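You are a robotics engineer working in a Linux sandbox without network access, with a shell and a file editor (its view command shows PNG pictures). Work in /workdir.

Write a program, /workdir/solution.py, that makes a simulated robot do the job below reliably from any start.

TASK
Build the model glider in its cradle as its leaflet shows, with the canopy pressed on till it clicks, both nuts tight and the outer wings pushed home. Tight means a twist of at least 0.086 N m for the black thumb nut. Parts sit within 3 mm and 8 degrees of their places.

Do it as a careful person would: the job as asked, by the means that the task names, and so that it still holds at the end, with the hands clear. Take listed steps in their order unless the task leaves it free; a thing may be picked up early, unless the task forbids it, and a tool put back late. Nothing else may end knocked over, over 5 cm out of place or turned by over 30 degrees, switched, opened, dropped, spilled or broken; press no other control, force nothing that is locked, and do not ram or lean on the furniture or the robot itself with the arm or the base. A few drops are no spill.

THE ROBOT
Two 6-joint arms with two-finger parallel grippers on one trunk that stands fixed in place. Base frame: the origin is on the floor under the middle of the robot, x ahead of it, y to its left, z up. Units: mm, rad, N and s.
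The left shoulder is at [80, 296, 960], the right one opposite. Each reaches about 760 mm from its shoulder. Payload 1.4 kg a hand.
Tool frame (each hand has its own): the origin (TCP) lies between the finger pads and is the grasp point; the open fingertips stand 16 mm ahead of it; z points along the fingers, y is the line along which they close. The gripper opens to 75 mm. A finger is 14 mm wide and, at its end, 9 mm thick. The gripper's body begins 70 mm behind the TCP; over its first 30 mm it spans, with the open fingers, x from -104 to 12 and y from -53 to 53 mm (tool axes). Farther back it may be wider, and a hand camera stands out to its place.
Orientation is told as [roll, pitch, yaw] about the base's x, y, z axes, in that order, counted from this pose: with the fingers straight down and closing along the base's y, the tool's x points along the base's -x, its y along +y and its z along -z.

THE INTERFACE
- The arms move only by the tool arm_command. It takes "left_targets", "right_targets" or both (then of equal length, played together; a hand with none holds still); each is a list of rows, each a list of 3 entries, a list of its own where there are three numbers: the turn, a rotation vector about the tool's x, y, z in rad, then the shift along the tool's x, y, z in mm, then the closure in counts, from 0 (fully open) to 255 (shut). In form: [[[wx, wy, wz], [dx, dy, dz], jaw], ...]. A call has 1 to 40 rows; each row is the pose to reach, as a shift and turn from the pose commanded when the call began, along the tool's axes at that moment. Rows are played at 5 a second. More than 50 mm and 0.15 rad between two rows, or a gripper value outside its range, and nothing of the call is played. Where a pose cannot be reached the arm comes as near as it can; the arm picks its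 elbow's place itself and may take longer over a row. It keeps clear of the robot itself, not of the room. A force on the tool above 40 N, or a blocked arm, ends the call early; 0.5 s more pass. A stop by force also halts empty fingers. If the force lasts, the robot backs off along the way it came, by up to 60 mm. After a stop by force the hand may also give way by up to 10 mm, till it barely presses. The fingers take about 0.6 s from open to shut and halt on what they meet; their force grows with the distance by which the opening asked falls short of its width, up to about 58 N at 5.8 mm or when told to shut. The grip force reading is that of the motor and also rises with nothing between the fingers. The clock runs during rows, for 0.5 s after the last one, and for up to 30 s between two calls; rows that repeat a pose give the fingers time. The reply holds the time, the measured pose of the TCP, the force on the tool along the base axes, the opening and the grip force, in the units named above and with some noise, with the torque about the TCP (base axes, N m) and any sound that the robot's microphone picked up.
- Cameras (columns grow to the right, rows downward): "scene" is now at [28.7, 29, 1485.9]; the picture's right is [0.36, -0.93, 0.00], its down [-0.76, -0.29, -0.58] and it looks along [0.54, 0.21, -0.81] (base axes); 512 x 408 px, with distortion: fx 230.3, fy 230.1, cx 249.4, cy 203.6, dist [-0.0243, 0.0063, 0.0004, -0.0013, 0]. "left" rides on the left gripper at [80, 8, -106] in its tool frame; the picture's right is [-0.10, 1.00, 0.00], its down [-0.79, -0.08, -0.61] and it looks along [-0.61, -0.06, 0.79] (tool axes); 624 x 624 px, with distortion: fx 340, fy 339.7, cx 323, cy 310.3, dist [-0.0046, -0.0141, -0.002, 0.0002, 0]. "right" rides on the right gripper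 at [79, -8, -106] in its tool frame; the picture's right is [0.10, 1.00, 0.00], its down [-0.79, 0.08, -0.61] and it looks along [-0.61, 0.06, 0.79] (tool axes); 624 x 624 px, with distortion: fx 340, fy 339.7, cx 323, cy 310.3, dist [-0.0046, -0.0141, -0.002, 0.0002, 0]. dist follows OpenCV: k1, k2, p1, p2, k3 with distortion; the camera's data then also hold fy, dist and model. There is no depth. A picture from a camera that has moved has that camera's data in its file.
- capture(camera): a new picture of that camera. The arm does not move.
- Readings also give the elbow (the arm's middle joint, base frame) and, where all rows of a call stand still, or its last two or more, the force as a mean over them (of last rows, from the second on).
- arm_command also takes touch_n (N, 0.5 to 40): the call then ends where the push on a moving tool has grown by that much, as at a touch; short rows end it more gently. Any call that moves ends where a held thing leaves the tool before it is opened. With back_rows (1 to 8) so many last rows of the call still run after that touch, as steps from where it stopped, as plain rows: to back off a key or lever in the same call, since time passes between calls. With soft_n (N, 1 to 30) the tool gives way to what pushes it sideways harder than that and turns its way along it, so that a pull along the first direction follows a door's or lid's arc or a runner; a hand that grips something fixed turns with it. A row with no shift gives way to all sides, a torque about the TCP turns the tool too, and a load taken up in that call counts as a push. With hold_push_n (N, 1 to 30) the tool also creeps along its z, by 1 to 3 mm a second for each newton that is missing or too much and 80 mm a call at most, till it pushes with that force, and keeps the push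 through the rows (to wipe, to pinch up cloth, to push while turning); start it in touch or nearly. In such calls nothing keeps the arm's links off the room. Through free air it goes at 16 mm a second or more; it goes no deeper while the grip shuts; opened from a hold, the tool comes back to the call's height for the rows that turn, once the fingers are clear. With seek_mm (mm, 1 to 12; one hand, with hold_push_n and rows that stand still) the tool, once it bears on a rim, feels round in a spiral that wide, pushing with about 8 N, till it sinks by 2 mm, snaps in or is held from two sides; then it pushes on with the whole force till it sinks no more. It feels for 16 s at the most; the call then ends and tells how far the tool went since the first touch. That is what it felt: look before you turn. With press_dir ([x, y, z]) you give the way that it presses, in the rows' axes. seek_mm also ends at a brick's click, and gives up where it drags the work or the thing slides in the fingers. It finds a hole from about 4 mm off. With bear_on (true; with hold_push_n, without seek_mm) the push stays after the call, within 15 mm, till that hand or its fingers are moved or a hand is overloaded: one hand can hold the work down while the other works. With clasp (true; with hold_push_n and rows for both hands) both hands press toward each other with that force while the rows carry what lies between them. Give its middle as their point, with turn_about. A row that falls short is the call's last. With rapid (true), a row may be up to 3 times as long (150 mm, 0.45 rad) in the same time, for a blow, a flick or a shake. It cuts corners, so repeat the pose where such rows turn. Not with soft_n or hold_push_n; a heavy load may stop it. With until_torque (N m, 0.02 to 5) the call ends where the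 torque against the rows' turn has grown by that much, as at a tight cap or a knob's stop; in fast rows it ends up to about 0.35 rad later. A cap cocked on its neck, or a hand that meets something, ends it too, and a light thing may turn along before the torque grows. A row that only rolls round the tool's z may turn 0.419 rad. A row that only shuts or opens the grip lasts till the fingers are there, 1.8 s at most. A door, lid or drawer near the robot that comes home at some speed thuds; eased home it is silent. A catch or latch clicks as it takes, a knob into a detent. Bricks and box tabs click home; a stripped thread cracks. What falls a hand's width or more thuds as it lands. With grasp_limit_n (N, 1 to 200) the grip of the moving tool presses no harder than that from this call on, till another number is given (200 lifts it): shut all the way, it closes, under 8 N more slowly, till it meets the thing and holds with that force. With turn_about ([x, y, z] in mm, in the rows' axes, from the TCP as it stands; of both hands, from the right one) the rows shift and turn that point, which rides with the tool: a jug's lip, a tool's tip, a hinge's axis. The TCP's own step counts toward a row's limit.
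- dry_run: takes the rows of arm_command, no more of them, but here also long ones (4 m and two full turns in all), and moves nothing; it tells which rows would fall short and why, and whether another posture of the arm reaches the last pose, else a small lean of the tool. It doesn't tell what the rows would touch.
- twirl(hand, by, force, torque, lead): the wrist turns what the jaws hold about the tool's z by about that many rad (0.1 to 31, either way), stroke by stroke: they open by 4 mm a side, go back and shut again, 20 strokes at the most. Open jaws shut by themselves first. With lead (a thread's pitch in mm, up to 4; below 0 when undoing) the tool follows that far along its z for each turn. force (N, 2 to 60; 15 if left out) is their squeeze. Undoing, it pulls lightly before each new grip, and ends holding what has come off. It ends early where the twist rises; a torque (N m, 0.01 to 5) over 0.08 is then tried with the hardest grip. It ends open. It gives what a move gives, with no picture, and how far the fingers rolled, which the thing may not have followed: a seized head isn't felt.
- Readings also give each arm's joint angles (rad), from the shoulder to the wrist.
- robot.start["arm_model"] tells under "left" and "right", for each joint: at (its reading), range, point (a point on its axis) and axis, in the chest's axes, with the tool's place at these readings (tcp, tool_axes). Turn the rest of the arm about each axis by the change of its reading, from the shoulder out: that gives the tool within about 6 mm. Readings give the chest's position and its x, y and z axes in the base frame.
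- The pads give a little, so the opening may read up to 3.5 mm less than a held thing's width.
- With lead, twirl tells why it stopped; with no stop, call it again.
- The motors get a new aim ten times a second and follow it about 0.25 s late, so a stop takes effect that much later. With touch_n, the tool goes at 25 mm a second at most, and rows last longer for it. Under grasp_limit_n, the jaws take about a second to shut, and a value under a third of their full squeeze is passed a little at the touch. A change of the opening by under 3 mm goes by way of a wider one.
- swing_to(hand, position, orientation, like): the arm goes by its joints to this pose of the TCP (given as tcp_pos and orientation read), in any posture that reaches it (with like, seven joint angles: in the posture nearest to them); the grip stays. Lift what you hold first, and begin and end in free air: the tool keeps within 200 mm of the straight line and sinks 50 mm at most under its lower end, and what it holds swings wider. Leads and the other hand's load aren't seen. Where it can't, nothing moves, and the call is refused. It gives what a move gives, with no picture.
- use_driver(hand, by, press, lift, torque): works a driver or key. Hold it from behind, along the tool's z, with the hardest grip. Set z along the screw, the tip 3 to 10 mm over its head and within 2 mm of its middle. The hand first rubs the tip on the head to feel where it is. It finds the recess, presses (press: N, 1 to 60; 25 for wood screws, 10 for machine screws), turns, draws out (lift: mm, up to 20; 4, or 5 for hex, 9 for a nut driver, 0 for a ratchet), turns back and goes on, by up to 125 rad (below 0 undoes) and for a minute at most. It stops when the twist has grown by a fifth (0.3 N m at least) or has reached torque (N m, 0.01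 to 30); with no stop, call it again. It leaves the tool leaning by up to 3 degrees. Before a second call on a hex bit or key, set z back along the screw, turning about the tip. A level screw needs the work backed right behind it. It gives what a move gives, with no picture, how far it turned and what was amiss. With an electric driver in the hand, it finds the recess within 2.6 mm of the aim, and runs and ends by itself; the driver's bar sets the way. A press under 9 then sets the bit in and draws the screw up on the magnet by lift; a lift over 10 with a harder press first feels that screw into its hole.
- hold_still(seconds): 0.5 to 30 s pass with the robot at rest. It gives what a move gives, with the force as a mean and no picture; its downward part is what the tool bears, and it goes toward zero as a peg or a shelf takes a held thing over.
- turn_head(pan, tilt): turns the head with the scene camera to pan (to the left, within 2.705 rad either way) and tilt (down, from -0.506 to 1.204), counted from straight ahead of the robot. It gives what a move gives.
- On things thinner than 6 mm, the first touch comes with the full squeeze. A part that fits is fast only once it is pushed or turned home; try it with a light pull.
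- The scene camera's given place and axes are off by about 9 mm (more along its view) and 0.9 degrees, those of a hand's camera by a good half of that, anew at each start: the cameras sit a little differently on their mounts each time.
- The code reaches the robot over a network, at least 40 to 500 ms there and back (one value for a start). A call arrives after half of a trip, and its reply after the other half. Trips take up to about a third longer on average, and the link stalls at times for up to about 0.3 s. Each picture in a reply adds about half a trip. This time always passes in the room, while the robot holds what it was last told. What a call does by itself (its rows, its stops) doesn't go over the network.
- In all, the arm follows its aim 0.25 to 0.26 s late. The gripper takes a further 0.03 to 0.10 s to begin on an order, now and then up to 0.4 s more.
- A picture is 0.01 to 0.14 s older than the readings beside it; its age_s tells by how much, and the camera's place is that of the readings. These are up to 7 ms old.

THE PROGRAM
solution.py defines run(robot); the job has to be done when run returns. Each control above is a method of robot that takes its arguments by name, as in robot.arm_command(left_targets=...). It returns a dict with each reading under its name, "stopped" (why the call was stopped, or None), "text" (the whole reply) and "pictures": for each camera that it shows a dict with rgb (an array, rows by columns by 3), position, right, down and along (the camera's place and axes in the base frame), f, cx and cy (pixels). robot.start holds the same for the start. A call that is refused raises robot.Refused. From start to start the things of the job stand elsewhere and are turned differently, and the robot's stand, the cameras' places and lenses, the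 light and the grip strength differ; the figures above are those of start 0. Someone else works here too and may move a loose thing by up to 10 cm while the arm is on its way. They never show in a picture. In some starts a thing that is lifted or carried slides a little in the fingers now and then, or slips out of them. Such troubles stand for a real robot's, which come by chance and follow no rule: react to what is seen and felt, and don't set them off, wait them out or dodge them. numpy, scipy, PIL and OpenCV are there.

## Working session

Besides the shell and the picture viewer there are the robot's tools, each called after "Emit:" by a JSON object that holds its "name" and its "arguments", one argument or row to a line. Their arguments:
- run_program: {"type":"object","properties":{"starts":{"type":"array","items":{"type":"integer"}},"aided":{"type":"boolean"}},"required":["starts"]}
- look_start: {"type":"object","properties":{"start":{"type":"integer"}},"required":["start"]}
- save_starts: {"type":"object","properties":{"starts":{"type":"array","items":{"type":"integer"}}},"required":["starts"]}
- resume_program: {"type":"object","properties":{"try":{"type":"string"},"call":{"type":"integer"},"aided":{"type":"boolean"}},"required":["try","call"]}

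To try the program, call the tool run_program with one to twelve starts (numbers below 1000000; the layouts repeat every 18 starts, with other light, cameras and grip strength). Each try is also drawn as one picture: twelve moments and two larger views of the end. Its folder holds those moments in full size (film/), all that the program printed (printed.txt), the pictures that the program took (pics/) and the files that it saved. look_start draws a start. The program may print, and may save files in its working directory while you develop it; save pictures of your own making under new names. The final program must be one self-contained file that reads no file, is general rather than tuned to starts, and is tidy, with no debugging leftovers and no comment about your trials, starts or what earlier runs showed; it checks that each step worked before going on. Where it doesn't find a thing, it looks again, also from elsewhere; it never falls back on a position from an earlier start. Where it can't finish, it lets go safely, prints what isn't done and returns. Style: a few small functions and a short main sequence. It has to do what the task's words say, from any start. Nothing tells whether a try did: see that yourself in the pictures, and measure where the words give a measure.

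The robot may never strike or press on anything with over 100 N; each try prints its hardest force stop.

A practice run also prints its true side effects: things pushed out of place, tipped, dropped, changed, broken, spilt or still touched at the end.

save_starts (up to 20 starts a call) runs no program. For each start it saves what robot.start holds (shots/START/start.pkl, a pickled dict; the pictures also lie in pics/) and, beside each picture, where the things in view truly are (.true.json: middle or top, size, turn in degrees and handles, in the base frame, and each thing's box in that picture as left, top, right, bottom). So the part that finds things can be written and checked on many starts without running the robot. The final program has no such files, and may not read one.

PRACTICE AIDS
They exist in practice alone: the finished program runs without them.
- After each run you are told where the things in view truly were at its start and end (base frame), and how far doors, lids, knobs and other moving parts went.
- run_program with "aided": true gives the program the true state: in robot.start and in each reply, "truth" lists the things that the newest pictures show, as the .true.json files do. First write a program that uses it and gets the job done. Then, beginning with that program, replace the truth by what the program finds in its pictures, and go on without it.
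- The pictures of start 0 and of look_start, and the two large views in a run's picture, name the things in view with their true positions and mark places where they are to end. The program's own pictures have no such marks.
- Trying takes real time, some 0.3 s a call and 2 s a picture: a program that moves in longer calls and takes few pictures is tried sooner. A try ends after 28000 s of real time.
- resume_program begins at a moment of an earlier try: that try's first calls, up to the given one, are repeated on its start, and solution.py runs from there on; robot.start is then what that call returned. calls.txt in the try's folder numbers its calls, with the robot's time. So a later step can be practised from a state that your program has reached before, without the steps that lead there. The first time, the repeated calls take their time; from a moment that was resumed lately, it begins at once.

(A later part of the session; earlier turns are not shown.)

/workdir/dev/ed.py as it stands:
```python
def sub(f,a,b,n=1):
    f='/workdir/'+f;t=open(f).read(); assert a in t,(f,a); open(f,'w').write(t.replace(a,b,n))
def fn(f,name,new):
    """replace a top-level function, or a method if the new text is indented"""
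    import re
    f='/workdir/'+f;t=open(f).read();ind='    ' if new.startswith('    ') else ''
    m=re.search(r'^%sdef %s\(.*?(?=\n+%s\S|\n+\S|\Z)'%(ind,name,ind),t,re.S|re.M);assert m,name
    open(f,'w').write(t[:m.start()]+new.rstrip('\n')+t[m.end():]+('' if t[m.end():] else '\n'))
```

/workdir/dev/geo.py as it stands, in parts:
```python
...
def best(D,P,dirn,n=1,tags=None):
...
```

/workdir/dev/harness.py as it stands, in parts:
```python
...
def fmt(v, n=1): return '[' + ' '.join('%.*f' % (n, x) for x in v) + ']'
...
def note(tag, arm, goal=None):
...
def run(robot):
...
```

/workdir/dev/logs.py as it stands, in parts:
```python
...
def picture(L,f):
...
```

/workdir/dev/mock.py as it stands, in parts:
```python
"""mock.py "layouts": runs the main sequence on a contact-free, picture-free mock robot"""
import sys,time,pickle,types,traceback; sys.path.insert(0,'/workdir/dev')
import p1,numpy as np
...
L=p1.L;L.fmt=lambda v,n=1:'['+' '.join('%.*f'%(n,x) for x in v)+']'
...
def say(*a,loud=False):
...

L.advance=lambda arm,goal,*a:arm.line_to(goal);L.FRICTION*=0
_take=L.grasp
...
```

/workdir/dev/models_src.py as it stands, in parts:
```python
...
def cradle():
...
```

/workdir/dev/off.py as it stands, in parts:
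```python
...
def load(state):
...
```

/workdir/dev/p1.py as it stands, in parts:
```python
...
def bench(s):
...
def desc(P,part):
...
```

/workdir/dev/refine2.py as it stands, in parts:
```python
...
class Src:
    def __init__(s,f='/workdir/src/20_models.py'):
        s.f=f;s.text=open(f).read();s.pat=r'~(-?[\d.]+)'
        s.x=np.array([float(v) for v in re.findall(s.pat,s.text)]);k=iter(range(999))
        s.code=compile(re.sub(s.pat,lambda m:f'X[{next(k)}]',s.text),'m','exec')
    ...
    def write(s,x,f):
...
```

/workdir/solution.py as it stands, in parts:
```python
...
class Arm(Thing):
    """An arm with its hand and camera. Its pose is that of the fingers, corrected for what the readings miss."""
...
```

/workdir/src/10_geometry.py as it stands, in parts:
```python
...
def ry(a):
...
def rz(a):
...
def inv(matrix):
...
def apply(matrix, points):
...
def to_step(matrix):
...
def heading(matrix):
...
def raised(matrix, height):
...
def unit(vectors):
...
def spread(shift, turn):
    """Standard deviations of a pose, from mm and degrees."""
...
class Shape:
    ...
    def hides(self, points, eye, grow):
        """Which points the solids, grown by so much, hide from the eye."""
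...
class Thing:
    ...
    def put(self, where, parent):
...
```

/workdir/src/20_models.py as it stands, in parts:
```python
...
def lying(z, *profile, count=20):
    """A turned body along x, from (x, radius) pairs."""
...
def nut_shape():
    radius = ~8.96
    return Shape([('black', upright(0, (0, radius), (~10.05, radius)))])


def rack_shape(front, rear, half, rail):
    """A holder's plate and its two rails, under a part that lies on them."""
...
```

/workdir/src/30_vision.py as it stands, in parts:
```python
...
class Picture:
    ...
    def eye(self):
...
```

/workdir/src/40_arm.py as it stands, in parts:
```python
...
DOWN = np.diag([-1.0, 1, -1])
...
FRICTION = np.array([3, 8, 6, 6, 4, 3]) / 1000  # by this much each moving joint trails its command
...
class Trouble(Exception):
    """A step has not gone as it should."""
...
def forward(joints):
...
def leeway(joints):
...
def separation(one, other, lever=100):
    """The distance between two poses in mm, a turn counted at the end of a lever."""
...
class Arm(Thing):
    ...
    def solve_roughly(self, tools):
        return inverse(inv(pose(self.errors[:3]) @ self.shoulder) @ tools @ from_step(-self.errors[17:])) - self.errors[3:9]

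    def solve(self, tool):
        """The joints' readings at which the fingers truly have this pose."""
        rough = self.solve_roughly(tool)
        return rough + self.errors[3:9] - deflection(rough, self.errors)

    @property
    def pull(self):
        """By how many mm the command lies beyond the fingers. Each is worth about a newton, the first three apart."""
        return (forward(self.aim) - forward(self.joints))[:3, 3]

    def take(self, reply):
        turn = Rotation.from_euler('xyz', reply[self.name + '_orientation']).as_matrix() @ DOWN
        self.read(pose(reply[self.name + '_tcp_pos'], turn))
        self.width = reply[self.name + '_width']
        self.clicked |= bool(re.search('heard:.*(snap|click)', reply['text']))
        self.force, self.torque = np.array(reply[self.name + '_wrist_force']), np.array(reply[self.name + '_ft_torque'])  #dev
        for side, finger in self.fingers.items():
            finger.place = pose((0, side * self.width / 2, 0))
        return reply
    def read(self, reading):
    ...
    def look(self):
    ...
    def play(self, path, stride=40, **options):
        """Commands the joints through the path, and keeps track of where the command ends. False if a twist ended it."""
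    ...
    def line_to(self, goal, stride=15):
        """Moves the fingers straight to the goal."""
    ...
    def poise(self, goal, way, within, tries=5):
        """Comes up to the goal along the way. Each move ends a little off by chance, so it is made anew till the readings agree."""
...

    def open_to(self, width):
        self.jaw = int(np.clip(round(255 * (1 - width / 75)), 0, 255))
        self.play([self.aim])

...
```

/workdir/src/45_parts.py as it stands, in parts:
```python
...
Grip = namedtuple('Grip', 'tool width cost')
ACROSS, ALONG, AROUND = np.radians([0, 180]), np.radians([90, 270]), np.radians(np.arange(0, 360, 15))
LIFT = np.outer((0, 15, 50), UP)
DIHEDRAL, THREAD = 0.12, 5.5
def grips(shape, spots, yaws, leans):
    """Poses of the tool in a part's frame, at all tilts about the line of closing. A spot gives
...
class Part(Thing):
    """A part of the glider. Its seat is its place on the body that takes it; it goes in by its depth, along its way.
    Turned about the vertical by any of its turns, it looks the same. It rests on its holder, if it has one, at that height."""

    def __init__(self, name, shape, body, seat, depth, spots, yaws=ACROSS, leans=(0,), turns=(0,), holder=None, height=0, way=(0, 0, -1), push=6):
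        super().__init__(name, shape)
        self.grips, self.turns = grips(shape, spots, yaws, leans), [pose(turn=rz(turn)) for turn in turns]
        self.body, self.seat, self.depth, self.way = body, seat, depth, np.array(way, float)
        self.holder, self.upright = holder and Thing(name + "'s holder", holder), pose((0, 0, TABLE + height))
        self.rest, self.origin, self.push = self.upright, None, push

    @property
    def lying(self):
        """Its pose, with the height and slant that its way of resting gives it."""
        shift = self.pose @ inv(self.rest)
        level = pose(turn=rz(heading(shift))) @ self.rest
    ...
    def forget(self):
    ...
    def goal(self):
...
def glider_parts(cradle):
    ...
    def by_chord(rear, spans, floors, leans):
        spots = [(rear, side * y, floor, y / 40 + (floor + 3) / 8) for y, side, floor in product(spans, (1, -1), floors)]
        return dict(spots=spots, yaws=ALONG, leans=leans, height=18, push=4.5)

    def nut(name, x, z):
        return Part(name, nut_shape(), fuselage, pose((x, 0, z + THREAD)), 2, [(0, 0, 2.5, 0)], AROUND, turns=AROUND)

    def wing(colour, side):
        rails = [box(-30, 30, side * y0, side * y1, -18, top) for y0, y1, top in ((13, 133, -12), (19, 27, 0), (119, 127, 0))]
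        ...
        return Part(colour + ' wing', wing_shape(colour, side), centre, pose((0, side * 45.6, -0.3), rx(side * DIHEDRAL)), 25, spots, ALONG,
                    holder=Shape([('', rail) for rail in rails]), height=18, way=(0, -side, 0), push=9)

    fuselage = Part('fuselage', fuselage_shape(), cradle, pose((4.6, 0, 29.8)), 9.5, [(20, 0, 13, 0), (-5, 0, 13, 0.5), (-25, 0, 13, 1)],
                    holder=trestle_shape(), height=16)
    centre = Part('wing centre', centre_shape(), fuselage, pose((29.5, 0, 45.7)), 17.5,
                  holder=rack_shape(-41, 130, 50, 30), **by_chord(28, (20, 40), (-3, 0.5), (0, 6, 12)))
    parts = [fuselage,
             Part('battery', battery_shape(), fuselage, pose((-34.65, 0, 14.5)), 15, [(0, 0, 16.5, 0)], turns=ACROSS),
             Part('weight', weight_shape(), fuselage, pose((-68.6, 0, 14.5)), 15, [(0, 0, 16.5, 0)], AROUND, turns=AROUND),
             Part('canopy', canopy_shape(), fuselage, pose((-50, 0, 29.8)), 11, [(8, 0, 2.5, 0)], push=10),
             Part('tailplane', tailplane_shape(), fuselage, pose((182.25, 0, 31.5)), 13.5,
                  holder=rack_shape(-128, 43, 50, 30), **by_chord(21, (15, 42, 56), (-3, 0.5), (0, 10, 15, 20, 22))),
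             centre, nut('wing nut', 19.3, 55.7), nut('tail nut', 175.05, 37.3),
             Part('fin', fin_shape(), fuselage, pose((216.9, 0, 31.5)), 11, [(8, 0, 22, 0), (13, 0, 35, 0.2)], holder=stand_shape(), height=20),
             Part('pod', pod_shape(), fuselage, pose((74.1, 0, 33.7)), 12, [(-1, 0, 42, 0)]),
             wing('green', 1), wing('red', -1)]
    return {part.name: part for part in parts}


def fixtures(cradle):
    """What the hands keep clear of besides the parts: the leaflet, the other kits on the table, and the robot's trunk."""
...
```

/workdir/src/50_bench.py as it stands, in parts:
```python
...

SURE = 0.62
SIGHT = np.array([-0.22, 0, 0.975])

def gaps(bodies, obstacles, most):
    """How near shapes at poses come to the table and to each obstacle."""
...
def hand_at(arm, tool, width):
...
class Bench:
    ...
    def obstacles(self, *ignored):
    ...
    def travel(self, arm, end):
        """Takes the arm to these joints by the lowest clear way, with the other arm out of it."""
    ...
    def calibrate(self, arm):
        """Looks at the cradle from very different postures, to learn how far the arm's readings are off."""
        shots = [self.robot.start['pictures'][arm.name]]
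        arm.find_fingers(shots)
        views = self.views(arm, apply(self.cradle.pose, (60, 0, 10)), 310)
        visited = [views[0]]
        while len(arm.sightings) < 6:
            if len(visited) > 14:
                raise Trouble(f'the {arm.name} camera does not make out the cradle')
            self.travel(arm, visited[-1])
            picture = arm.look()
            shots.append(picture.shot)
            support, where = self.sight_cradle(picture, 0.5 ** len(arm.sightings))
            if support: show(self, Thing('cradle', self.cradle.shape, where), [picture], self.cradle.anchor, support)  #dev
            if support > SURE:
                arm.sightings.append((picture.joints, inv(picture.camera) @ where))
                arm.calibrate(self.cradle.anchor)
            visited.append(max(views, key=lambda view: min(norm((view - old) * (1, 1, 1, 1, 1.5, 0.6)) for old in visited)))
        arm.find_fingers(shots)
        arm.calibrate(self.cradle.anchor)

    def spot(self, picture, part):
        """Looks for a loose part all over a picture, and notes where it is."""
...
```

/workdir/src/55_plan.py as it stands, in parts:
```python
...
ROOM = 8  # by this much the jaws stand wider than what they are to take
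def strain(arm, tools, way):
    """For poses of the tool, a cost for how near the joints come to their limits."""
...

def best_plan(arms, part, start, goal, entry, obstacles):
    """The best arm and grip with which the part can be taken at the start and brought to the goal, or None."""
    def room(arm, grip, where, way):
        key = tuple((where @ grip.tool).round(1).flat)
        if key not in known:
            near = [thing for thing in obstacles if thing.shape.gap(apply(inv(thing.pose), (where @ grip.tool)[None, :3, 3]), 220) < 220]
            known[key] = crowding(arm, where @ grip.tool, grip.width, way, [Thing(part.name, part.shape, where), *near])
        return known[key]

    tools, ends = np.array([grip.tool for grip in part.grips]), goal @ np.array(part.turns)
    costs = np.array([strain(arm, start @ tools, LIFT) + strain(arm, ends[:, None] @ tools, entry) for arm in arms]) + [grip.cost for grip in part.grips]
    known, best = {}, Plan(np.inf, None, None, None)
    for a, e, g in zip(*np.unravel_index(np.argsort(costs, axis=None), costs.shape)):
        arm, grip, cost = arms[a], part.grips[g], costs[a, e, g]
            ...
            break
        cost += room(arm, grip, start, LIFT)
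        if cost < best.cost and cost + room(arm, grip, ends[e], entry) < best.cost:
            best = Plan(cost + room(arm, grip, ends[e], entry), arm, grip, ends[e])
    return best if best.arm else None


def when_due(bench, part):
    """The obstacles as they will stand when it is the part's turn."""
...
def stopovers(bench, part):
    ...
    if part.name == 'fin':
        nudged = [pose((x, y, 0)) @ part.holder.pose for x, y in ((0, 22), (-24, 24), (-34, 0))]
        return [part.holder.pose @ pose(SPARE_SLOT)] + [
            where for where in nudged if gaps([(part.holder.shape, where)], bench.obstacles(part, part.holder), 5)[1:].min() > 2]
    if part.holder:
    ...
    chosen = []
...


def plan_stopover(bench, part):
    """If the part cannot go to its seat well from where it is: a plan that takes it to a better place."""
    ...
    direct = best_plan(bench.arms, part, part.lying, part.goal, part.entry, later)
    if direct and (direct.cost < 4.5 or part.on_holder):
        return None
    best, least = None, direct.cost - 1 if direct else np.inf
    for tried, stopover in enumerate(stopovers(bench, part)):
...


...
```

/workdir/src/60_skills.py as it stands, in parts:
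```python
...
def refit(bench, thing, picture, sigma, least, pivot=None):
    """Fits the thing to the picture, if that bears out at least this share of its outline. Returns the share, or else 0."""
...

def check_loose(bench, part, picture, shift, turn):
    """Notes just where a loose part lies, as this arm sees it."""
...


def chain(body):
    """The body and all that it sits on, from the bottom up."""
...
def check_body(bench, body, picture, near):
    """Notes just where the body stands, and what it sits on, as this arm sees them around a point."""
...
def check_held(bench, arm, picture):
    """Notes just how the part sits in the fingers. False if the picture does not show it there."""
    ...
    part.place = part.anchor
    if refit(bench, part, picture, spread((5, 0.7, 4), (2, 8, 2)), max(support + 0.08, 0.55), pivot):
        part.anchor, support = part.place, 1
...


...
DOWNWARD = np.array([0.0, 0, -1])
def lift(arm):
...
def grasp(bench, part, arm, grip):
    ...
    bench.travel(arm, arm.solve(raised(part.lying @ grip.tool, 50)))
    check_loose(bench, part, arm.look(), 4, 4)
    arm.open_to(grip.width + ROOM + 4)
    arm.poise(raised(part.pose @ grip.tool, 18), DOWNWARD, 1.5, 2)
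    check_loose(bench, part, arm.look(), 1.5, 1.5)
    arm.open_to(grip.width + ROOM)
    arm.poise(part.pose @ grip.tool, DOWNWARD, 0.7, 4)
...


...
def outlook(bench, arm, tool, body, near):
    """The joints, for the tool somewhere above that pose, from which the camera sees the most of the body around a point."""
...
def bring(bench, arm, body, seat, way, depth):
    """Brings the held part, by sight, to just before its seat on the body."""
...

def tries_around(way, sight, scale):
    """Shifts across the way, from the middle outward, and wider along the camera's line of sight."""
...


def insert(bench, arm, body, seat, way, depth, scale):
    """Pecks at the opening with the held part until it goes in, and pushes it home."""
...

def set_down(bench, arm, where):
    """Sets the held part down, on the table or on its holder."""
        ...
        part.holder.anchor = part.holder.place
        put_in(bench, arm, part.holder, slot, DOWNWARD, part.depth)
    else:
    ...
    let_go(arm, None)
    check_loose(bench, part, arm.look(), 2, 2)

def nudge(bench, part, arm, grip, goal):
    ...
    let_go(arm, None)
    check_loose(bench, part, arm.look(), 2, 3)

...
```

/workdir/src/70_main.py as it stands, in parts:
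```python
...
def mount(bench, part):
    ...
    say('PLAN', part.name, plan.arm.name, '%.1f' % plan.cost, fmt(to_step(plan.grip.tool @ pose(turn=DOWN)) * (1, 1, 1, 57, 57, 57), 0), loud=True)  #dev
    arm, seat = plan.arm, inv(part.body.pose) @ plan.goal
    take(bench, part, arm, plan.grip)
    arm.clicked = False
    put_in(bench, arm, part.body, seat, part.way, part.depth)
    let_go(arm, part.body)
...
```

```bash
cd /workdir; cp -r src /tmp/src_before22; cat > /tmp/e1.py <<'E'
import sys; sys.path.insert(0,'/workdir/dev')
from ed import sub,fn
P='src/45_parts.py'
fn(P,'grips','''def grips(shape, spots, yaws, leans, tilts, span):
    """Poses of the tool in a part's frame, at all tilts about the line of closing. A spot gives the pads' x and y, the height
    of the fingertips, and a cost. A lean slants the line of closing. No pad pinches the part's front beyond the span."""
    found = []
    for (x, y, floor, cost), yaw, lean, tilt in product(spots, yaws, np.radians(leans), np.radians(tilts)):
        height = floor + 5 * np.cos(tilt) + 6 * abs(np.sin(tilt))
        tool = pose((x, y, height), ry(-lean) @ rz(yaw) @ ry(-tilt) @ DOWN) @ pose((0, 0, -11))
        side, across, depth = apply(inv(tool), shape.points).T
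        between = (side < 6) & (side > 0.87 * depth - 20.5) & (abs(depth) < 16)
        held, on_pads = across[between], across[between & (side > -6)]
        front = min(shape.points[between][[held.argmin(), held.argmax()]], key=lambda point: point[0])
        if abs(front[1]) < span and np.ptp(held) < np.ptp(on_pads) + 4:
            found.append(Grip(tool @ pose((0, (held.min() + held.max()) / 2, 0)), np.ptp(held), cost + tilt ** 2 + 2 * lean + 10 * lean ** 2))
    return found


class Socket(namedtuple('Socket', 'body seat depth way')):
    """Where a part goes: its pose on the body, and how deep it goes in along which of its own axes."""

    @property
    def pose(self):
        return self.body.pose @ self.seat

    @property
    def inward(self):
        return self.pose[:3, :3] @ self.way

    def tool(self, arm, before, aside=0):
        """The tool's pose that holds the load so far before the seat. At the end of the arm's reach the load leans a little."""
        place = self.pose[:3, 3] - before * self.inward + aside
        tools = np.array([pose(place, ry(-lean) @ self.pose[:3, :3]) for lean in np.radians(range(8))]) @ inv(arm.load.place)
        return tools[np.minimum(leeway(arm.solve_roughly(pose((4, 0, 0)) @ tools)), 0.04).argmax()]
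''')
sub(P,'''    Turned about the vertical by any of its turns, it looks the same. It rests on its holder, if it has one, at that height."""

    def __init__(self, name, shape, body, seat, depth, spots, yaws=ACROSS, leans=(0,), turns=(0,), holder=None, height=0, way=(0, 0, -1), push=6):
        super().__init__(name, shape)
        self.grips, self.turns = grips(shape, spots, yaws, leans), [pose(turn=rz(turn)) for turn in turns]
''','''    It goes in just as well with any of its turns about the vertical, and at a pinch with any of its slants.
    It rests on its holder, if it has one, at that height."""

    def __init__(self, name, shape, body, seat, depth, spots, yaws=ACROSS, leans=(0,), tilts=range(-45, 66, 5), span=np.inf,
                 turns=(0,), slants=(0,), holder=None, height=0, way=(0, 0, -1), push=6):
        super().__init__(name, shape)
        self.grips = grips(shape, spots, yaws, leans, tilts, span)
        self.turns = np.array([pose(turn=ry(-slant) @ rz(turn)) for turn, slant in product(turns, slants)])
''')
sub(P,"pose((x, 0, z + THREAD)), 2, ","pose((x, 0, z + THREAD)), 3.5, ")
sub(P,"turns=AROUND)\n\n    def wing","turns=AROUND, push=3.5)\n\n    def wing")
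sub(P,"pose((-34.65, 0, 14.5)), 15,","pose((-34.65, 0, 15.7)), 14,")
sub(P,"pose((-68.6, 0, 14.5)), 15,","pose((-68.6, 0, 16.2)), 13.5,")
sub(P,'''holder=rack_shape(-128, 43, 50, 30), **by_chord(21, (15, 42, 56), (-3, 0.5), (0, 10, 15, 20, 22))),''',
 '''holder=rack_shape(-128, 43, 50, 30),
                  tilts=range(-40, 36, 5), span=50.5, slants=(0, 0.07), **by_chord(21, (0, 14, 42, 46, 50, 54, 58), (1,), (0, 6, 12, 16, 20, 24))),''')
sub(P,"pose((182.25, 0, 31.5)), 13.5,\n                  holder","pose((182.25, 0, 31.5)), 13.5, holder")
sub(P,"for y, side, floor in product(spans, (1, -1), floors)]","for y, side, floor in product(spans, (1, -1), floors) if side * y != -0.0 or side > 0]".replace("if side * y != -0.0 or side > 0","if y or side > 0"))
sub('src/20_models.py',"(~10.05, radius)","(10.7, radius)")

Q='src/55_plan.py'
sub(Q,'''    tools, ends = np.array([grip.tool for grip in part.grips]), goal @ np.array(part.turns)
    costs = np.array([strain(arm, start @ tools, LIFT) + strain(arm, ends[:, None] @ tools, entry) for arm in arms]) + [grip.cost for grip in part.grips]
''','''    tools, ends = np.array([grip.tool for grip in part.grips]), goal @ part.turns
    costs = np.array([strain(arm, start @ tools, LIFT) + strain(arm, ends[:, None] @ tools, entry) for arm in arms])
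    costs += np.add.outer(50 * abs(part.turns[:, 2, 0]), [grip.cost for grip in part.grips])
''')
sub(Q,"        cost += room(arm, grip, start, LIFT)\n","        cost += room(arm, grip, start, LIFT)\n        cost += cost < best.cost and is_hidden(apply(start, part.shape.middle), raised(start @ grip.tool @ arm.mount, 30), obstacles)\n")
sub(Q,"def best_plan(",'''def is_hidden(point, camera, obstacles):
    return any(thing.shape.hides(apply(inv(thing.pose), [point]), apply(inv(thing.pose), camera[:3, 3]), 2)[0] for thing in obstacles)


def best_plan(''')

A='src/40_arm.py'
sub(A,'''    @property
    def pull(self):
        """By how many mm the command lies beyond the fingers. Each is worth about a newton, the first three apart."""
        return (forward(self.aim) - forward(self.joints))[:3, 3]

''','')
sub(A,"    def open_to(",'''    def stir(self, centre, axes):
        """Goes twice round an ellipse with these half-axes and back to its centre. Each mm that the fingers are held back is worth about a newton."""
        count = np.arange(1, 22)
        shifts = np.minimum(1, np.minimum(count, 21 - count) / 3)[:, None] * np.c_[np.cos(0.6 * count), np.sin(0.6 * count)] @ axes
        path = [self.solve(pose(shift) @ centre) for shift in shifts]
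        path = [joints for joints in path[:-1] if leeway(joints) > 0.01] + path[-1:]
        self.play(path + FRICTION * np.tanh(np.diff([self.joints, *path], axis=0) / 0.001))

    def open_to(''')

B='src/50_bench.py'
sub(B,'''        if support > SURE:
            part.rest, part.place = part.upright, where
            if part.holder:
                part.holder.place = where @ in_holder
        return support > SURE
''','''        if support < (FAINT if part.name == 'pod' else SURE):
            return False
        part.rest, part.place = part.upright, where
        if part.holder:
            part.holder.place = where @ in_holder
        return True
''')
sub(B,"SURE = 0.62\n","SURE, FAINT = 0.62, 0.5  # the share of a thing's outline that must show; the pod's dull and slender one shows less\n")

S='src/60_skills.py'
fn(S,'check_loose','''def fit_loose(bench, part, picture, shift, turn):
    """Notes just where a loose part lies, if the picture shows it about where it was."""
    holders = [part.holder] if part.on_holder else []
    for holder in holders:
        holder.put(holder.pose, part)
    part.place, slant = part.lying, 0.3 if part.rest is part.upright else 2
    pivot = pose(part.middle, rz(heading(part.pose @ inv(part.rest))))
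    found = refit(bench, part, picture, spread((shift, shift, 1.5), (slant, slant, turn)), 0.45, pivot)
    for holder in holders:
        holder.put(holder.pose, None)
    return found


def check_loose(bench, arm, part, shift, turn):
    """Notes just where a loose part lies, as this arm sees it. False if the arm had to go elsewhere to see it."""
    if fit_loose(bench, part, arm.look(), shift, turn):
        return True
    here, others = arm.joints, bench.obstacles(part)
    views = [view for view in bench.views(arm, part.middle, 230) if not is_hidden(part.middle, arm.tool(view) @ arm.mount, others)]
    for view in views[:5:4]:
        bench.travel(arm, view)
        if fit_loose(bench, part, arm.look(), 4, 4):
            bench.travel(arm, here)
            return False
        if bench.spot(arm.picture, part):
            raise Trouble(f'the {part.name} has been moved')
    part.forget()
    raise Trouble(f'the {part.name} is not where it was')
''')
sub(S,'''    if refit(bench, part, picture, spread((5, 0.7, 4), (2, 8, 2)), max(support + 0.08, 0.55), pivot):''',
'''    if support < 0.8 and refit(bench, part, picture, spread((5, 0.7, 4), (2, 8, 2)), max(support + 0.15, 0.55), pivot):''')
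sub(S,'''    check_loose(bench, part, arm.look(), 4, 4)
    arm.open_to(grip.width + ROOM + 4)
    arm.poise(raised(part.pose @ grip.tool, 18), DOWNWARD, 1.5, 2)
    check_loose(bench, part, arm.look(), 1.5, 1.5)
''','''    in_view = check_loose(bench, arm, part, 4, 4)
    arm.open_to(grip.width + ROOM + 4)
    arm.poise(raised(part.pose @ grip.tool, 18), DOWNWARD, 1.5, 2)
    if in_view and not check_loose(bench, arm, part, 1.5, 1.5):
        arm.poise(raised(part.pose @ grip.tool, 18), DOWNWARD, 1.5, 2)
''')
sub(S,"check_loose(bench, part, arm.look(), 2, 2)","check_loose(bench, arm, part, 2, 2)")
sub(S,"check_loose(bench, part, arm.look(), 2, 3)","check_loose(bench, arm, part, 2, 3)")
fn(S,'bring','''def bring(bench, arm, socket):
    """Brings the held part, by sight, to just before its socket."""
    near = socket.pose[:3, 3]
    bench.travel(arm, outlook(bench, arm, socket.tool(arm, socket.depth + 12), socket.body, near))
    check_held(bench, arm, arm.look())
    check_body(bench, socket.body, arm.picture, near)
    bench.travel(arm, arm.solve(raised(socket.tool(arm, socket.depth + 12), 25)))
    arm.line_to(socket.tool(arm, socket.depth + 12))
''')
fn(S,'advance','''def watch(bench, arm, socket, footing):
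    """Looks at the held part and at its socket, whose base stands about at this footing. Returns how far the part has yet to go in, and how it is off to the side."""
    base = chain(socket.body)[0]
    base.place = footing
    check_held(bench, arm, arm.look())
    refit(bench, base, arm.picture, spread(0.9, 0.05), 0.5, socket.pose)
    offset = (arm.load.pose - socket.pose)[:3, 3]
    return -offset @ socket.inward, offset - socket.inward * (offset @ socket.inward)
''')
import re
t=open('/workdir/'+S).read()
a=t.index('def tries_around');b=t.index('def set_down')
t=t[:a]+'''def insert(bench, arm, socket):
    """Feeds the held part into its socket and pushes it home. Where it sticks, it is stirred in ever wider rings,
    the widest along the camera's line of sight. False if it does not go in."""
    sideways = unit(np.cross(socket.inward, socket.pose[:3, 3] - arm.picture.eye))
    axes, footing = np.array([0.85 * sideways, 1.2 * np.cross(sideways, socket.inward)]), chain(socket.body)[0].place
    centre = socket.tool(arm, socket.depth + 7)
    arm.stir(centre, axes)
    trim, least, stalls = pose((centre - arm.pose)[:3, 3]), np.inf, 0
    note('trim', arm, centre)  #dev
    while stalls < 7:
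        left, aside = watch(bench, arm, socket, footing)
        least, stalls = (left, 0) if left < least - 1.2 else (least, stalls + 1)
        inside, home = left < socket.depth - 4, left < min(2.5, socket.depth / 2)
        say('PECK', arm.load.name, fmt(aside), 'st', stalls, 'left %.1f' % left, loud=True)  #dev
        if home and stalls > 1:
            return True
        push = np.interp(stalls, (0, 1), (4.5, arm.load.push)) if home else 4.5 if inside else 3.5 + 0.2 * stalls
        centre = socket.tool(arm, left - push, inside * aside)
        arm.stir(trim @ centre, axes * (1.2 + 0.7 * stalls * (not home)))
        note('stir', arm, centre)  #dev
    arm.line_to(socket.tool(arm, socket.depth + 8, inside * aside), 5)
    lift(arm)
    return False


def put_in(bench, arm, socket):
    """Puts the held part into the socket."""
    for _ in range(3):
        bring(bench, arm, socket)
        if insert(bench, arm, socket):
            return
    raise Trouble(f'the {arm.load.name} does not go in')


'''+t[b:]
open('/workdir/'+S,'w').write(t)
sub(S,"put_in(bench, arm, part.holder, slot, DOWNWARD, part.depth)","put_in(bench, arm, Socket(part.holder, slot, part.depth, DOWNWARD))")
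M='src/70_main.py'
sub(M,"    arm, seat = plan.arm, inv(part.body.pose) @ plan.goal\n","    arm, seat = plan.arm, part.seat @ pose(turn=rz(heading(inv(part.goal) @ plan.goal)))\n")
sub(M,"put_in(bench, arm, part.body, seat, part.way, part.depth)","put_in(bench, arm, Socket(part.body, seat, part.depth, part.way))")
sub('dev/mock.py',"L.advance=lambda arm,goal,*a:arm.line_to(goal);L.FRICTION*=0","L.insert=lambda b,arm,s:(arm.stir(s.tool(arm,s.depth),np.eye(3)[:2]*5),arm.line_to(s.tool(arm,0)),True)[2];L.FRICTION*=0")
E
python3 /tmp/e1.py; export OMP_NUM_THREADS=1; (timeout 560 python3 dev/mock.py "[3,0,7,1]" > /tmp/o1 2>&1 & timeout 560 python3 dev/mock.py "[8,12,2,17]" > /tmp/o2 2>&1; wait); cat /tmp/o1 /tmp/o2 | cut -c1-700
```

```text
Traceback (most recent call last):
  File "/workdir/dev/mock.py", line 36, in <module>
    B=p1.bench(s);B.robot=F=Fake(B);OUT.clear();t0=time.time()
  File "/workdir/dev/p1.py", line 6, in bench
    B=L.Bench(types.SimpleNamespace(start=pickle.load(open(f'/workdir/shots/{s}/start.pkl','rb'))));T=truth.layout(s)
  File "sol.py", line 918, in __init__
  File "sol.py", line 876, in glider_parts
  File "sol.py", line 819, in __init__
  File "sol.py", line 788, in grips
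ValueError: zero-size array to reduction operation maximum which has no identity
Traceback (most recent call last):
  File "/workdir/dev/mock.py", line 36, in <module>
    B=p1.bench(s);B.robot=F=Fake(B);OUT.clear();t0=time.time()
  File "/workdir/dev/p1.py", line 6, in bench
    B=L.Bench(types.SimpleNamespace(start=pickle.load(open(f'/workdir/shots/{s}/start.pkl','rb'))));T=truth.layout(s)
  File "sol.py", line 918, in __init__
  File "sol.py", line 876, in glider_parts
  File "sol.py", line 819, in __init__
  File "sol.py", line 788, in grips
ValueError: zero-size array to reduction operation maximum which has no identity
```

```bash
cd /workdir; python3 - <<'E'
import sys; sys.path.insert(0,'/workdir/dev')
from ed import sub,fn
P='src/45_parts.py'
sub(P,'''    found = []
    for (x, y, floor''','''    found, surface = [], np.vstack([shape.points, shape.skin])
    for (x, y, floor''')
sub(P,"apply(inv(tool), shape.points).T","apply(inv(tool), surface).T")
sub(P,"min(shape.points[between]","min(surface[between]")
E
export OMP_NUM_THREADS=1; (timeout 560 python3 dev/mock.py "[3,0,7,1]" > /tmp/o1 2>&1 & timeout 560 python3 dev/mock.py "[8,12,2,17]" > /tmp/o2 2>&1; wait); cat /tmp/o1 /tmp/o2 | cut -c1-700 | tail -12
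```

```text
3 56s 311 calls STOPOVER fin left 1.3 | tailplane right 8.5 [1 -64 10 9 -46 92] | st left24 | st left11
0 61s 320 calls STOPOVER pod left 1.1 | STOPOVER fin left 1.4 | tailplane left 6.9 [0 52 12 -15 -40 -91] | wing centre left 3.8 [0 46 14 -23 -23 -87] | st left24 | st left18
7 50s 327 calls STOPOVER pod left 1.4 | STOPOVER fin left 1.2 | tailplane right 8.6 [1 -64 10 9 -46 92] | st left24 | st left11
1 51s 338 calls STOPOVER canopy left 2.2 | STOPOVER pod left 1.0 | STOPOVER fin left 1.4 | tailplane left 7.2 [1 64 11 -8 -39 -92] | wing centre right 3.6 [0 -46 14 27 -27 86] | st left24 | st left16
8 56s 292 calls tailplane right 8.7 [1 -64 10 9 -46 92] | wing centre right 3.6 [0 -46 14 27 -27 86] | st left24 | st left11
12 55s 340 calls STOPOVER canopy left 2.6 | STOPOVER pod left 1.1 | STOPOVER fin left 1.7 | tailplane right 6.7 [1 -64 11 8 -39 92] | wing centre right 3.6 [0 -46 14 23 -23 87] | st right24 | st right13
2 49s 311 calls STOPOVER fin left 1.6 | tailplane right 7.3 [1 -59 11 34 4 -83] | wing centre right 3.7 [0 15 17 23 -23 87] | st right24 | st right13
17 44s 290 calls tailplane right 7.3 [1 -59 11 34 4 -83] | wing centre right 3.7 [0 36 14 16 -16 89] | st right24 | st right13
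```

```bash
cd /workdir; export OMP_NUM_THREADS=1; cat >> dev/p1.py <<'E'
def state(run,tag):
    """a bench as a dev run saved it"""
    st=pickle.load(open('/workdir/runs/%s/state_%s.pkl'%(run.replace('_','_start'),tag),'rb'));B=bench(0)
    every={t.name:t for t in [B.cradle,*B.arms,*B.parts.values(),*[p.holder for p in B.parts.values() if p.holder]]}
    for a in B.arms: vars(a).update(st['arms'][a.name])
    for p in B.parts.values(): p.forget()
    for n,(place,parent) in st['things'].items(): every[n].place=every[n].anchor=place;every[n].parent=every.get(parent)
    B.fixtures=L.fixtures(B.cradle);return B
E
cat > /tmp/t6.py <<'E'
import sys; sys.path.insert(0,'/workdir/dev')
import p1,numpy as np
L=p1.L
for tag in('surveyed','wing_nut'):
    B=p1.state('021_3',tag);p=B.parts['fin'];print(tag,B.cradle.pose[:2,3].round(),[a.errors[:3].round() for a in B.arms],L.to_step(p.pose).round(1))
    for obs in (L.when_due(B,p),B.obstacles(p)):
        P=L.best_plan(B.arms,p,p.lying,p.goal,p.entry,obs);print(p1.desc(P,p))
        if P:
            for sh in L.LIFT: print({t.name:round(g,1) for t,g in zip(obs,L.gaps(L.hand_at(P.arm,L.pose(sh)@p.lying@P.grip.tool,14),obs,10)[1:]) if g<10})
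    P=L.plan_stopover(B,p);print('stop',p1.desc(P,p))
    p=B.parts['tailplane'];print('tailplane',p1.desc(L.best_plan(B.arms,p,p.lying,p.goal,p.entry,L.when_due(B,p)),p))
for r in '0 12 5 8 14'.split():
    B=p1.state('021_'+r,'surveyed');p=B.parts['tailplane'];P=L.best_plan(B.arms,p,p.lying,p.goal,p.entry,L.when_due(B,p));print(r,'tailplane',p1.desc(P,p),P.goal[2,0].round(2))
E
python3 /tmp/t6.py
```

```text
surveyed [452.  35.] [array([-11.,  -2.,   0.]), array([-10.,   0.,   1.])] [ 5.644e+02  1.105e+02  7.593e+02 -0.000e+00 -0.000e+00  5.000e-01]
NONE
l2.9 t55
{'cradle': np.float64(2.3)}
{'cradle': np.float64(5.5)}
{}
stop NONE
tailplane NONE
wing_nut [453.  35.] [array([-11.,  -2.,   0.]), array([-10.,   0.,   1.])] [ 5.644e+02  1.105e+02  7.593e+02 -0.000e+00 -0.000e+00  5.000e-01]
NONE
NONE
stop NONE
tailplane NONE
0 tailplane l7.7 t30 @54 l20 0.0
12 tailplane r7.4 t35 @-54 l20 0.0
5 tailplane l4.4 t15 @54 l12 0.0Traceback (most recent call last):
  File "/tmp/t6.py", line 13, in <module>
    B=p1.state('021_'+r,'surveyed');p=B.parts['tailplane'];P=L.best_plan(B.arms,p,p.lying,p.goal,p.entry,L.when_due(B,p));print(r,'tailplane',p1.desc(P,p),P.goal[2,0].round(2))
                                                                                                                                                           ^^^^^^
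AttributeError: 'NoneType' object has no attribute 'goal'
```

```bash
cd /workdir; export OMP_NUM_THREADS=1; python3 - <<'E'
import sys; sys.path.insert(0,'/workdir/dev')
from ed import sub,fn
P='src/45_parts.py'
sub(P,"tilts=range(-40, 36, 5), span=50.5, slants=(0, 0.07), **by_chord(21, (0, 14, 42, 46, 50, 54, 58), (1,), (0, 6, 12, 16, 20, 24))","tilts=range(-40, 56, 5), span=51, slants=(0, 0.07), **by_chord(21, (0, 14, 42, 46, 50, 54, 57, 60, 63), (1,), (0, 6, 12, 16, 20, 23, 26))")
E
cat > /tmp/t7.py <<'E'
import sys,time; sys.path.insert(0,'/workdir/dev')
import p1,numpy as np
L=p1.L
for s in eval(sys.argv[1]):
    B=p1.bench(s);out='%2d'%s;t0=time.time()
    for dx in (0,-8,-15):
        for a in B.arms: a.errors[0]=dx
        p=B.parts['tailplane'];P=L.best_plan(B.arms,p,p.lying,p.goal,p.entry,L.when_due(B,p))
        out+=' | %s %s'%(p1.desc(P,p),'SL' if P and abs(P.goal[2,0])>.01 else '')
        p=B.parts['fin'];P=L.best_plan(B.arms,p,p.lying,p.goal,p.entry,L.when_due(B,p));S=L.plan_stopover(B,p)
        out+=' fin %s'%(('*%d'%L.separation(S.goal,p.pose)) if S else p1.desc(P,p))
    print(out,'%.0fs'%(time.time()-t0),flush=True)
E
(timeout 560 python3 /tmp/t7.py "range(0,18,2)" > /tmp/o1 2>&1 &  timeout 560 python3 /tmp/t7.py "range(1,18,2)" > /tmp/o2 2>&1; wait); cat /tmp/o1 /tmp/o2 | sort -n
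```

```text
 0 | l7.5 t35 @46 l16  fin *80 | l8.0 t30 @54 l20  fin *80 | l8.7 t35 @54 l20  fin *80 6s
 1 | l8.5 t30 @54 l20  fin *79 | NONE  fin *79 | NONE  fin NONE 9s
 2 | r8.0 t-25 @-50 l20  fin *79 | r8.2 t-25 @-50 l20  fin *79 | r8.8 t30 @-54 l23  fin *79 4s
 3 | r7.6 t45 @-57 l20  fin *80 | r9.0 t45 @-57 l23  fin NONE | r11.3 t45 @-57 l20 SL fin NONE 6s
 4 | r4.4 t55 @-50 l6  fin *80 | r4.7 t55 @-50 l6  fin *80 | r5.1 t-30 @-57 l12  fin *80 5s
 5 | l5.2 t20 @14 l12  fin *80 | l5.4 t20 @54 l12  fin *80 | l6.8 t30 @-14 l12  fin *80 6s
 6 | l6.7 t-5 @42 l16  fin l1.4 t35 | l6.9 t25 @46 l16  fin l1.5 t40 | l7.5 t15 @54 l20  fin l1.5 t40 7s
 7 | r8.5 t40 @-57 l23  fin *80 | r9.0 t45 @-57 l23  fin NONE | r11.4 t45 @-57 l20 SL fin NONE 13s
 8 | l9.7 t25 @57 l23  fin l2.5 t55 | l10.1 t25 @57 l23  fin NONE | l12.7 t25 @60 l20 SL fin NONE 12s
 9 | r4.6 t30 @-54 l12  fin *80 | r4.7 t35 @-54 l12  fin *80 | r4.9 t40 @-54 l12  fin *80 7s
10 | l4.1 t30 @14 l6  fin l1.7 t35 | l4.6 t20 @50 l12  fin l1.8 t40 | l4.7 t20 @50 l12  fin l1.8 t40 7s
11 | r4.6 t45 @-54 l6  fin *79 | r4.7 t35 @-54 l12  fin NONE | r4.9 t35 @-54 l12  fin NONE 10s
12 | r8.1 t-20 @-54 l20  fin *22 | r7.3 t35 @-54 l20  fin *22 | r8.7 t30 @-54 l23  fin *33 8s
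13 | r5.2 t-5 @-54 l12  fin *79 | r6.7 t-5 @-50 l16  fin *79 | r6.7 t-5 @-54 l16  fin *79 8s
14 | r2.7 t30 @0 l0  fin r1.4 t35 | r2.8 t40 @0 l0  fin r1.4 t35 | r2.8 t40 @0 l0  fin r1.4 t35 9s
15 | r2.9 t40 @0 l0  fin r1.5 t40 | r3.0 t40 @0 l0  fin r1.6 t40 | r3.1 t45 @0 l0  fin r1.6 t45 8s
16 | r2.8 t40 @0 l0  fin *80 | r2.9 t40 @0 l0  fin *80 | r3.2 t45 @0 l0  fin *80 8s
17 | r8.0 t-25 @-50 l20  fin r2.1 t50 | r8.2 t-25 @-50 l20  fin r2.3 t55 | r8.9 t30 @-54 l23  fin r2.5 t55 4s
```

```bash
cd /workdir; export OMP_NUM_THREADS=1; python3 - <<'E'
import sys; sys.path.insert(0,'/workdir/dev')
from ed import sub,fn
P='src/45_parts.py'
sub(P,"[(8, 0, 22, 0), (13, 0, 35, 0.2)]","[(8, 0, 22, 0), (13, 0, 35, 0.2), (3, 0, 22, 0.5), (7, 0, 35, 0.6), (11, 0, 42, 0.9)]")
Q='src/55_plan.py'
sub(Q,'''        nudged = [pose((x, y, 0)) @ part.holder.pose for x, y in ((0, 22), (-24, 24), (-34, 0))]
''','''        nudged = [pose((x, y, 0)) @ part.holder.pose for x, y in ((0, 22), (-24, 24), (-34, 0), (0, 35), (24, 24), (0, -22))]
''')
sub(Q,'''    if part.holder:
        return [part.holder.pose]
''','''    if part.name == 'tailplane':
        return [part.holder.pose @ pose((x, y, 0), rz(yaw)) for x, y, yaw in product((0, -18), (0, 15, -15), (0, 0.2, -0.2))]
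    if part.holder:
        return [part.holder.pose]
''')
sub(Q,"if direct and (direct.cost < 4.5 or part.on_holder):","if direct and direct.cost < (2.2 if part.name == 'fin' else np.inf if part.on_holder else 4.5):")
sub(Q,"direct.cost - 1 if direct","direct.cost - 0.5 if direct")
E
cat > /tmp/t7.py <<'E'
import sys,time; sys.path.insert(0,'/workdir/dev')
import p1,numpy as np
L=p1.L
for s in eval(sys.argv[1]):
    B=p1.bench(s);out='%2d'%s;t0=time.time()
    for dx in (0,-8,-15):
        for a in B.arms: a.errors[0]=dx
        out+=' |'
        for n in('tailplane','fin'):
            p=B.parts[n];S=L.plan_stopover(B,p);P=L.best_plan(B.arms,p,S.goal if S else p.lying,p.goal,p.entry,L.when_due(B,p))
            if S or not P or n=='fin': out+=' %s%s %s'%(n[:1],'*%d'%L.separation(S.goal,p.pose) if S else '',p1.desc(P,p))
    print(out,'%.0fs'%(time.time()-t0),flush=True)
E
(timeout 560 python3 /tmp/t7.py "[0,2,8,12,11,17]" > /tmp/o1 2>&1 &  timeout 560 python3 /tmp/t7.py "[1,3,7,13,9,4]" > /tmp/o2 2>&1; wait); cat /tmp/o1 /tmp/o2 | sort -n
```

```text
 0 | f*80 l1.9 t45 | f*80 l2.1 t45 | f*80 l2.2 t50 15s
 1 | f*79 l2.5 t50 | t*23 l7.0 t35 @46 l20 f*79 l2.9 t50 | t*23 l7.4 t40 @46 l20 f*79 l4.8 t50 141s
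 2 | f*79 r2.3 t50 | f*79 r2.4 t55 | f*79 r2.7 t55 12s
 3 | f*80 l2.5 t55 | f*80 l3.0 t55 | f*80 l3.7 t60 14s
 4 | f*80 l1.9 t45 | f*80 l2.3 t45 | f*80 l2.5 t50 10s
 7 | f*80 l2.5 t55 | f*80 l3.0 t55 | f*80 l3.7 t60 26s
 8 | f l2.5 t55 | f l3.1 t55 | f l3.7 t60 27s
 9 | f*80 l1.9 t50 | f*80 l2.2 t55 | f*80 l2.3 t55 12s
11 | f*79 l3.1 t50 | f*79 l4.7 t50 | f NONE 21s
12 | f*22 r2.4 t55 | f*22 r2.7 t55 | f*33 r2.6 t55 19s
13 | f*79 l1.9 t50 | f*79 l2.2 t55 | f*79 l2.3 t55 10s
17 | f r2.1 t50 | f r2.3 t55 | f r2.5 t55 14s
```

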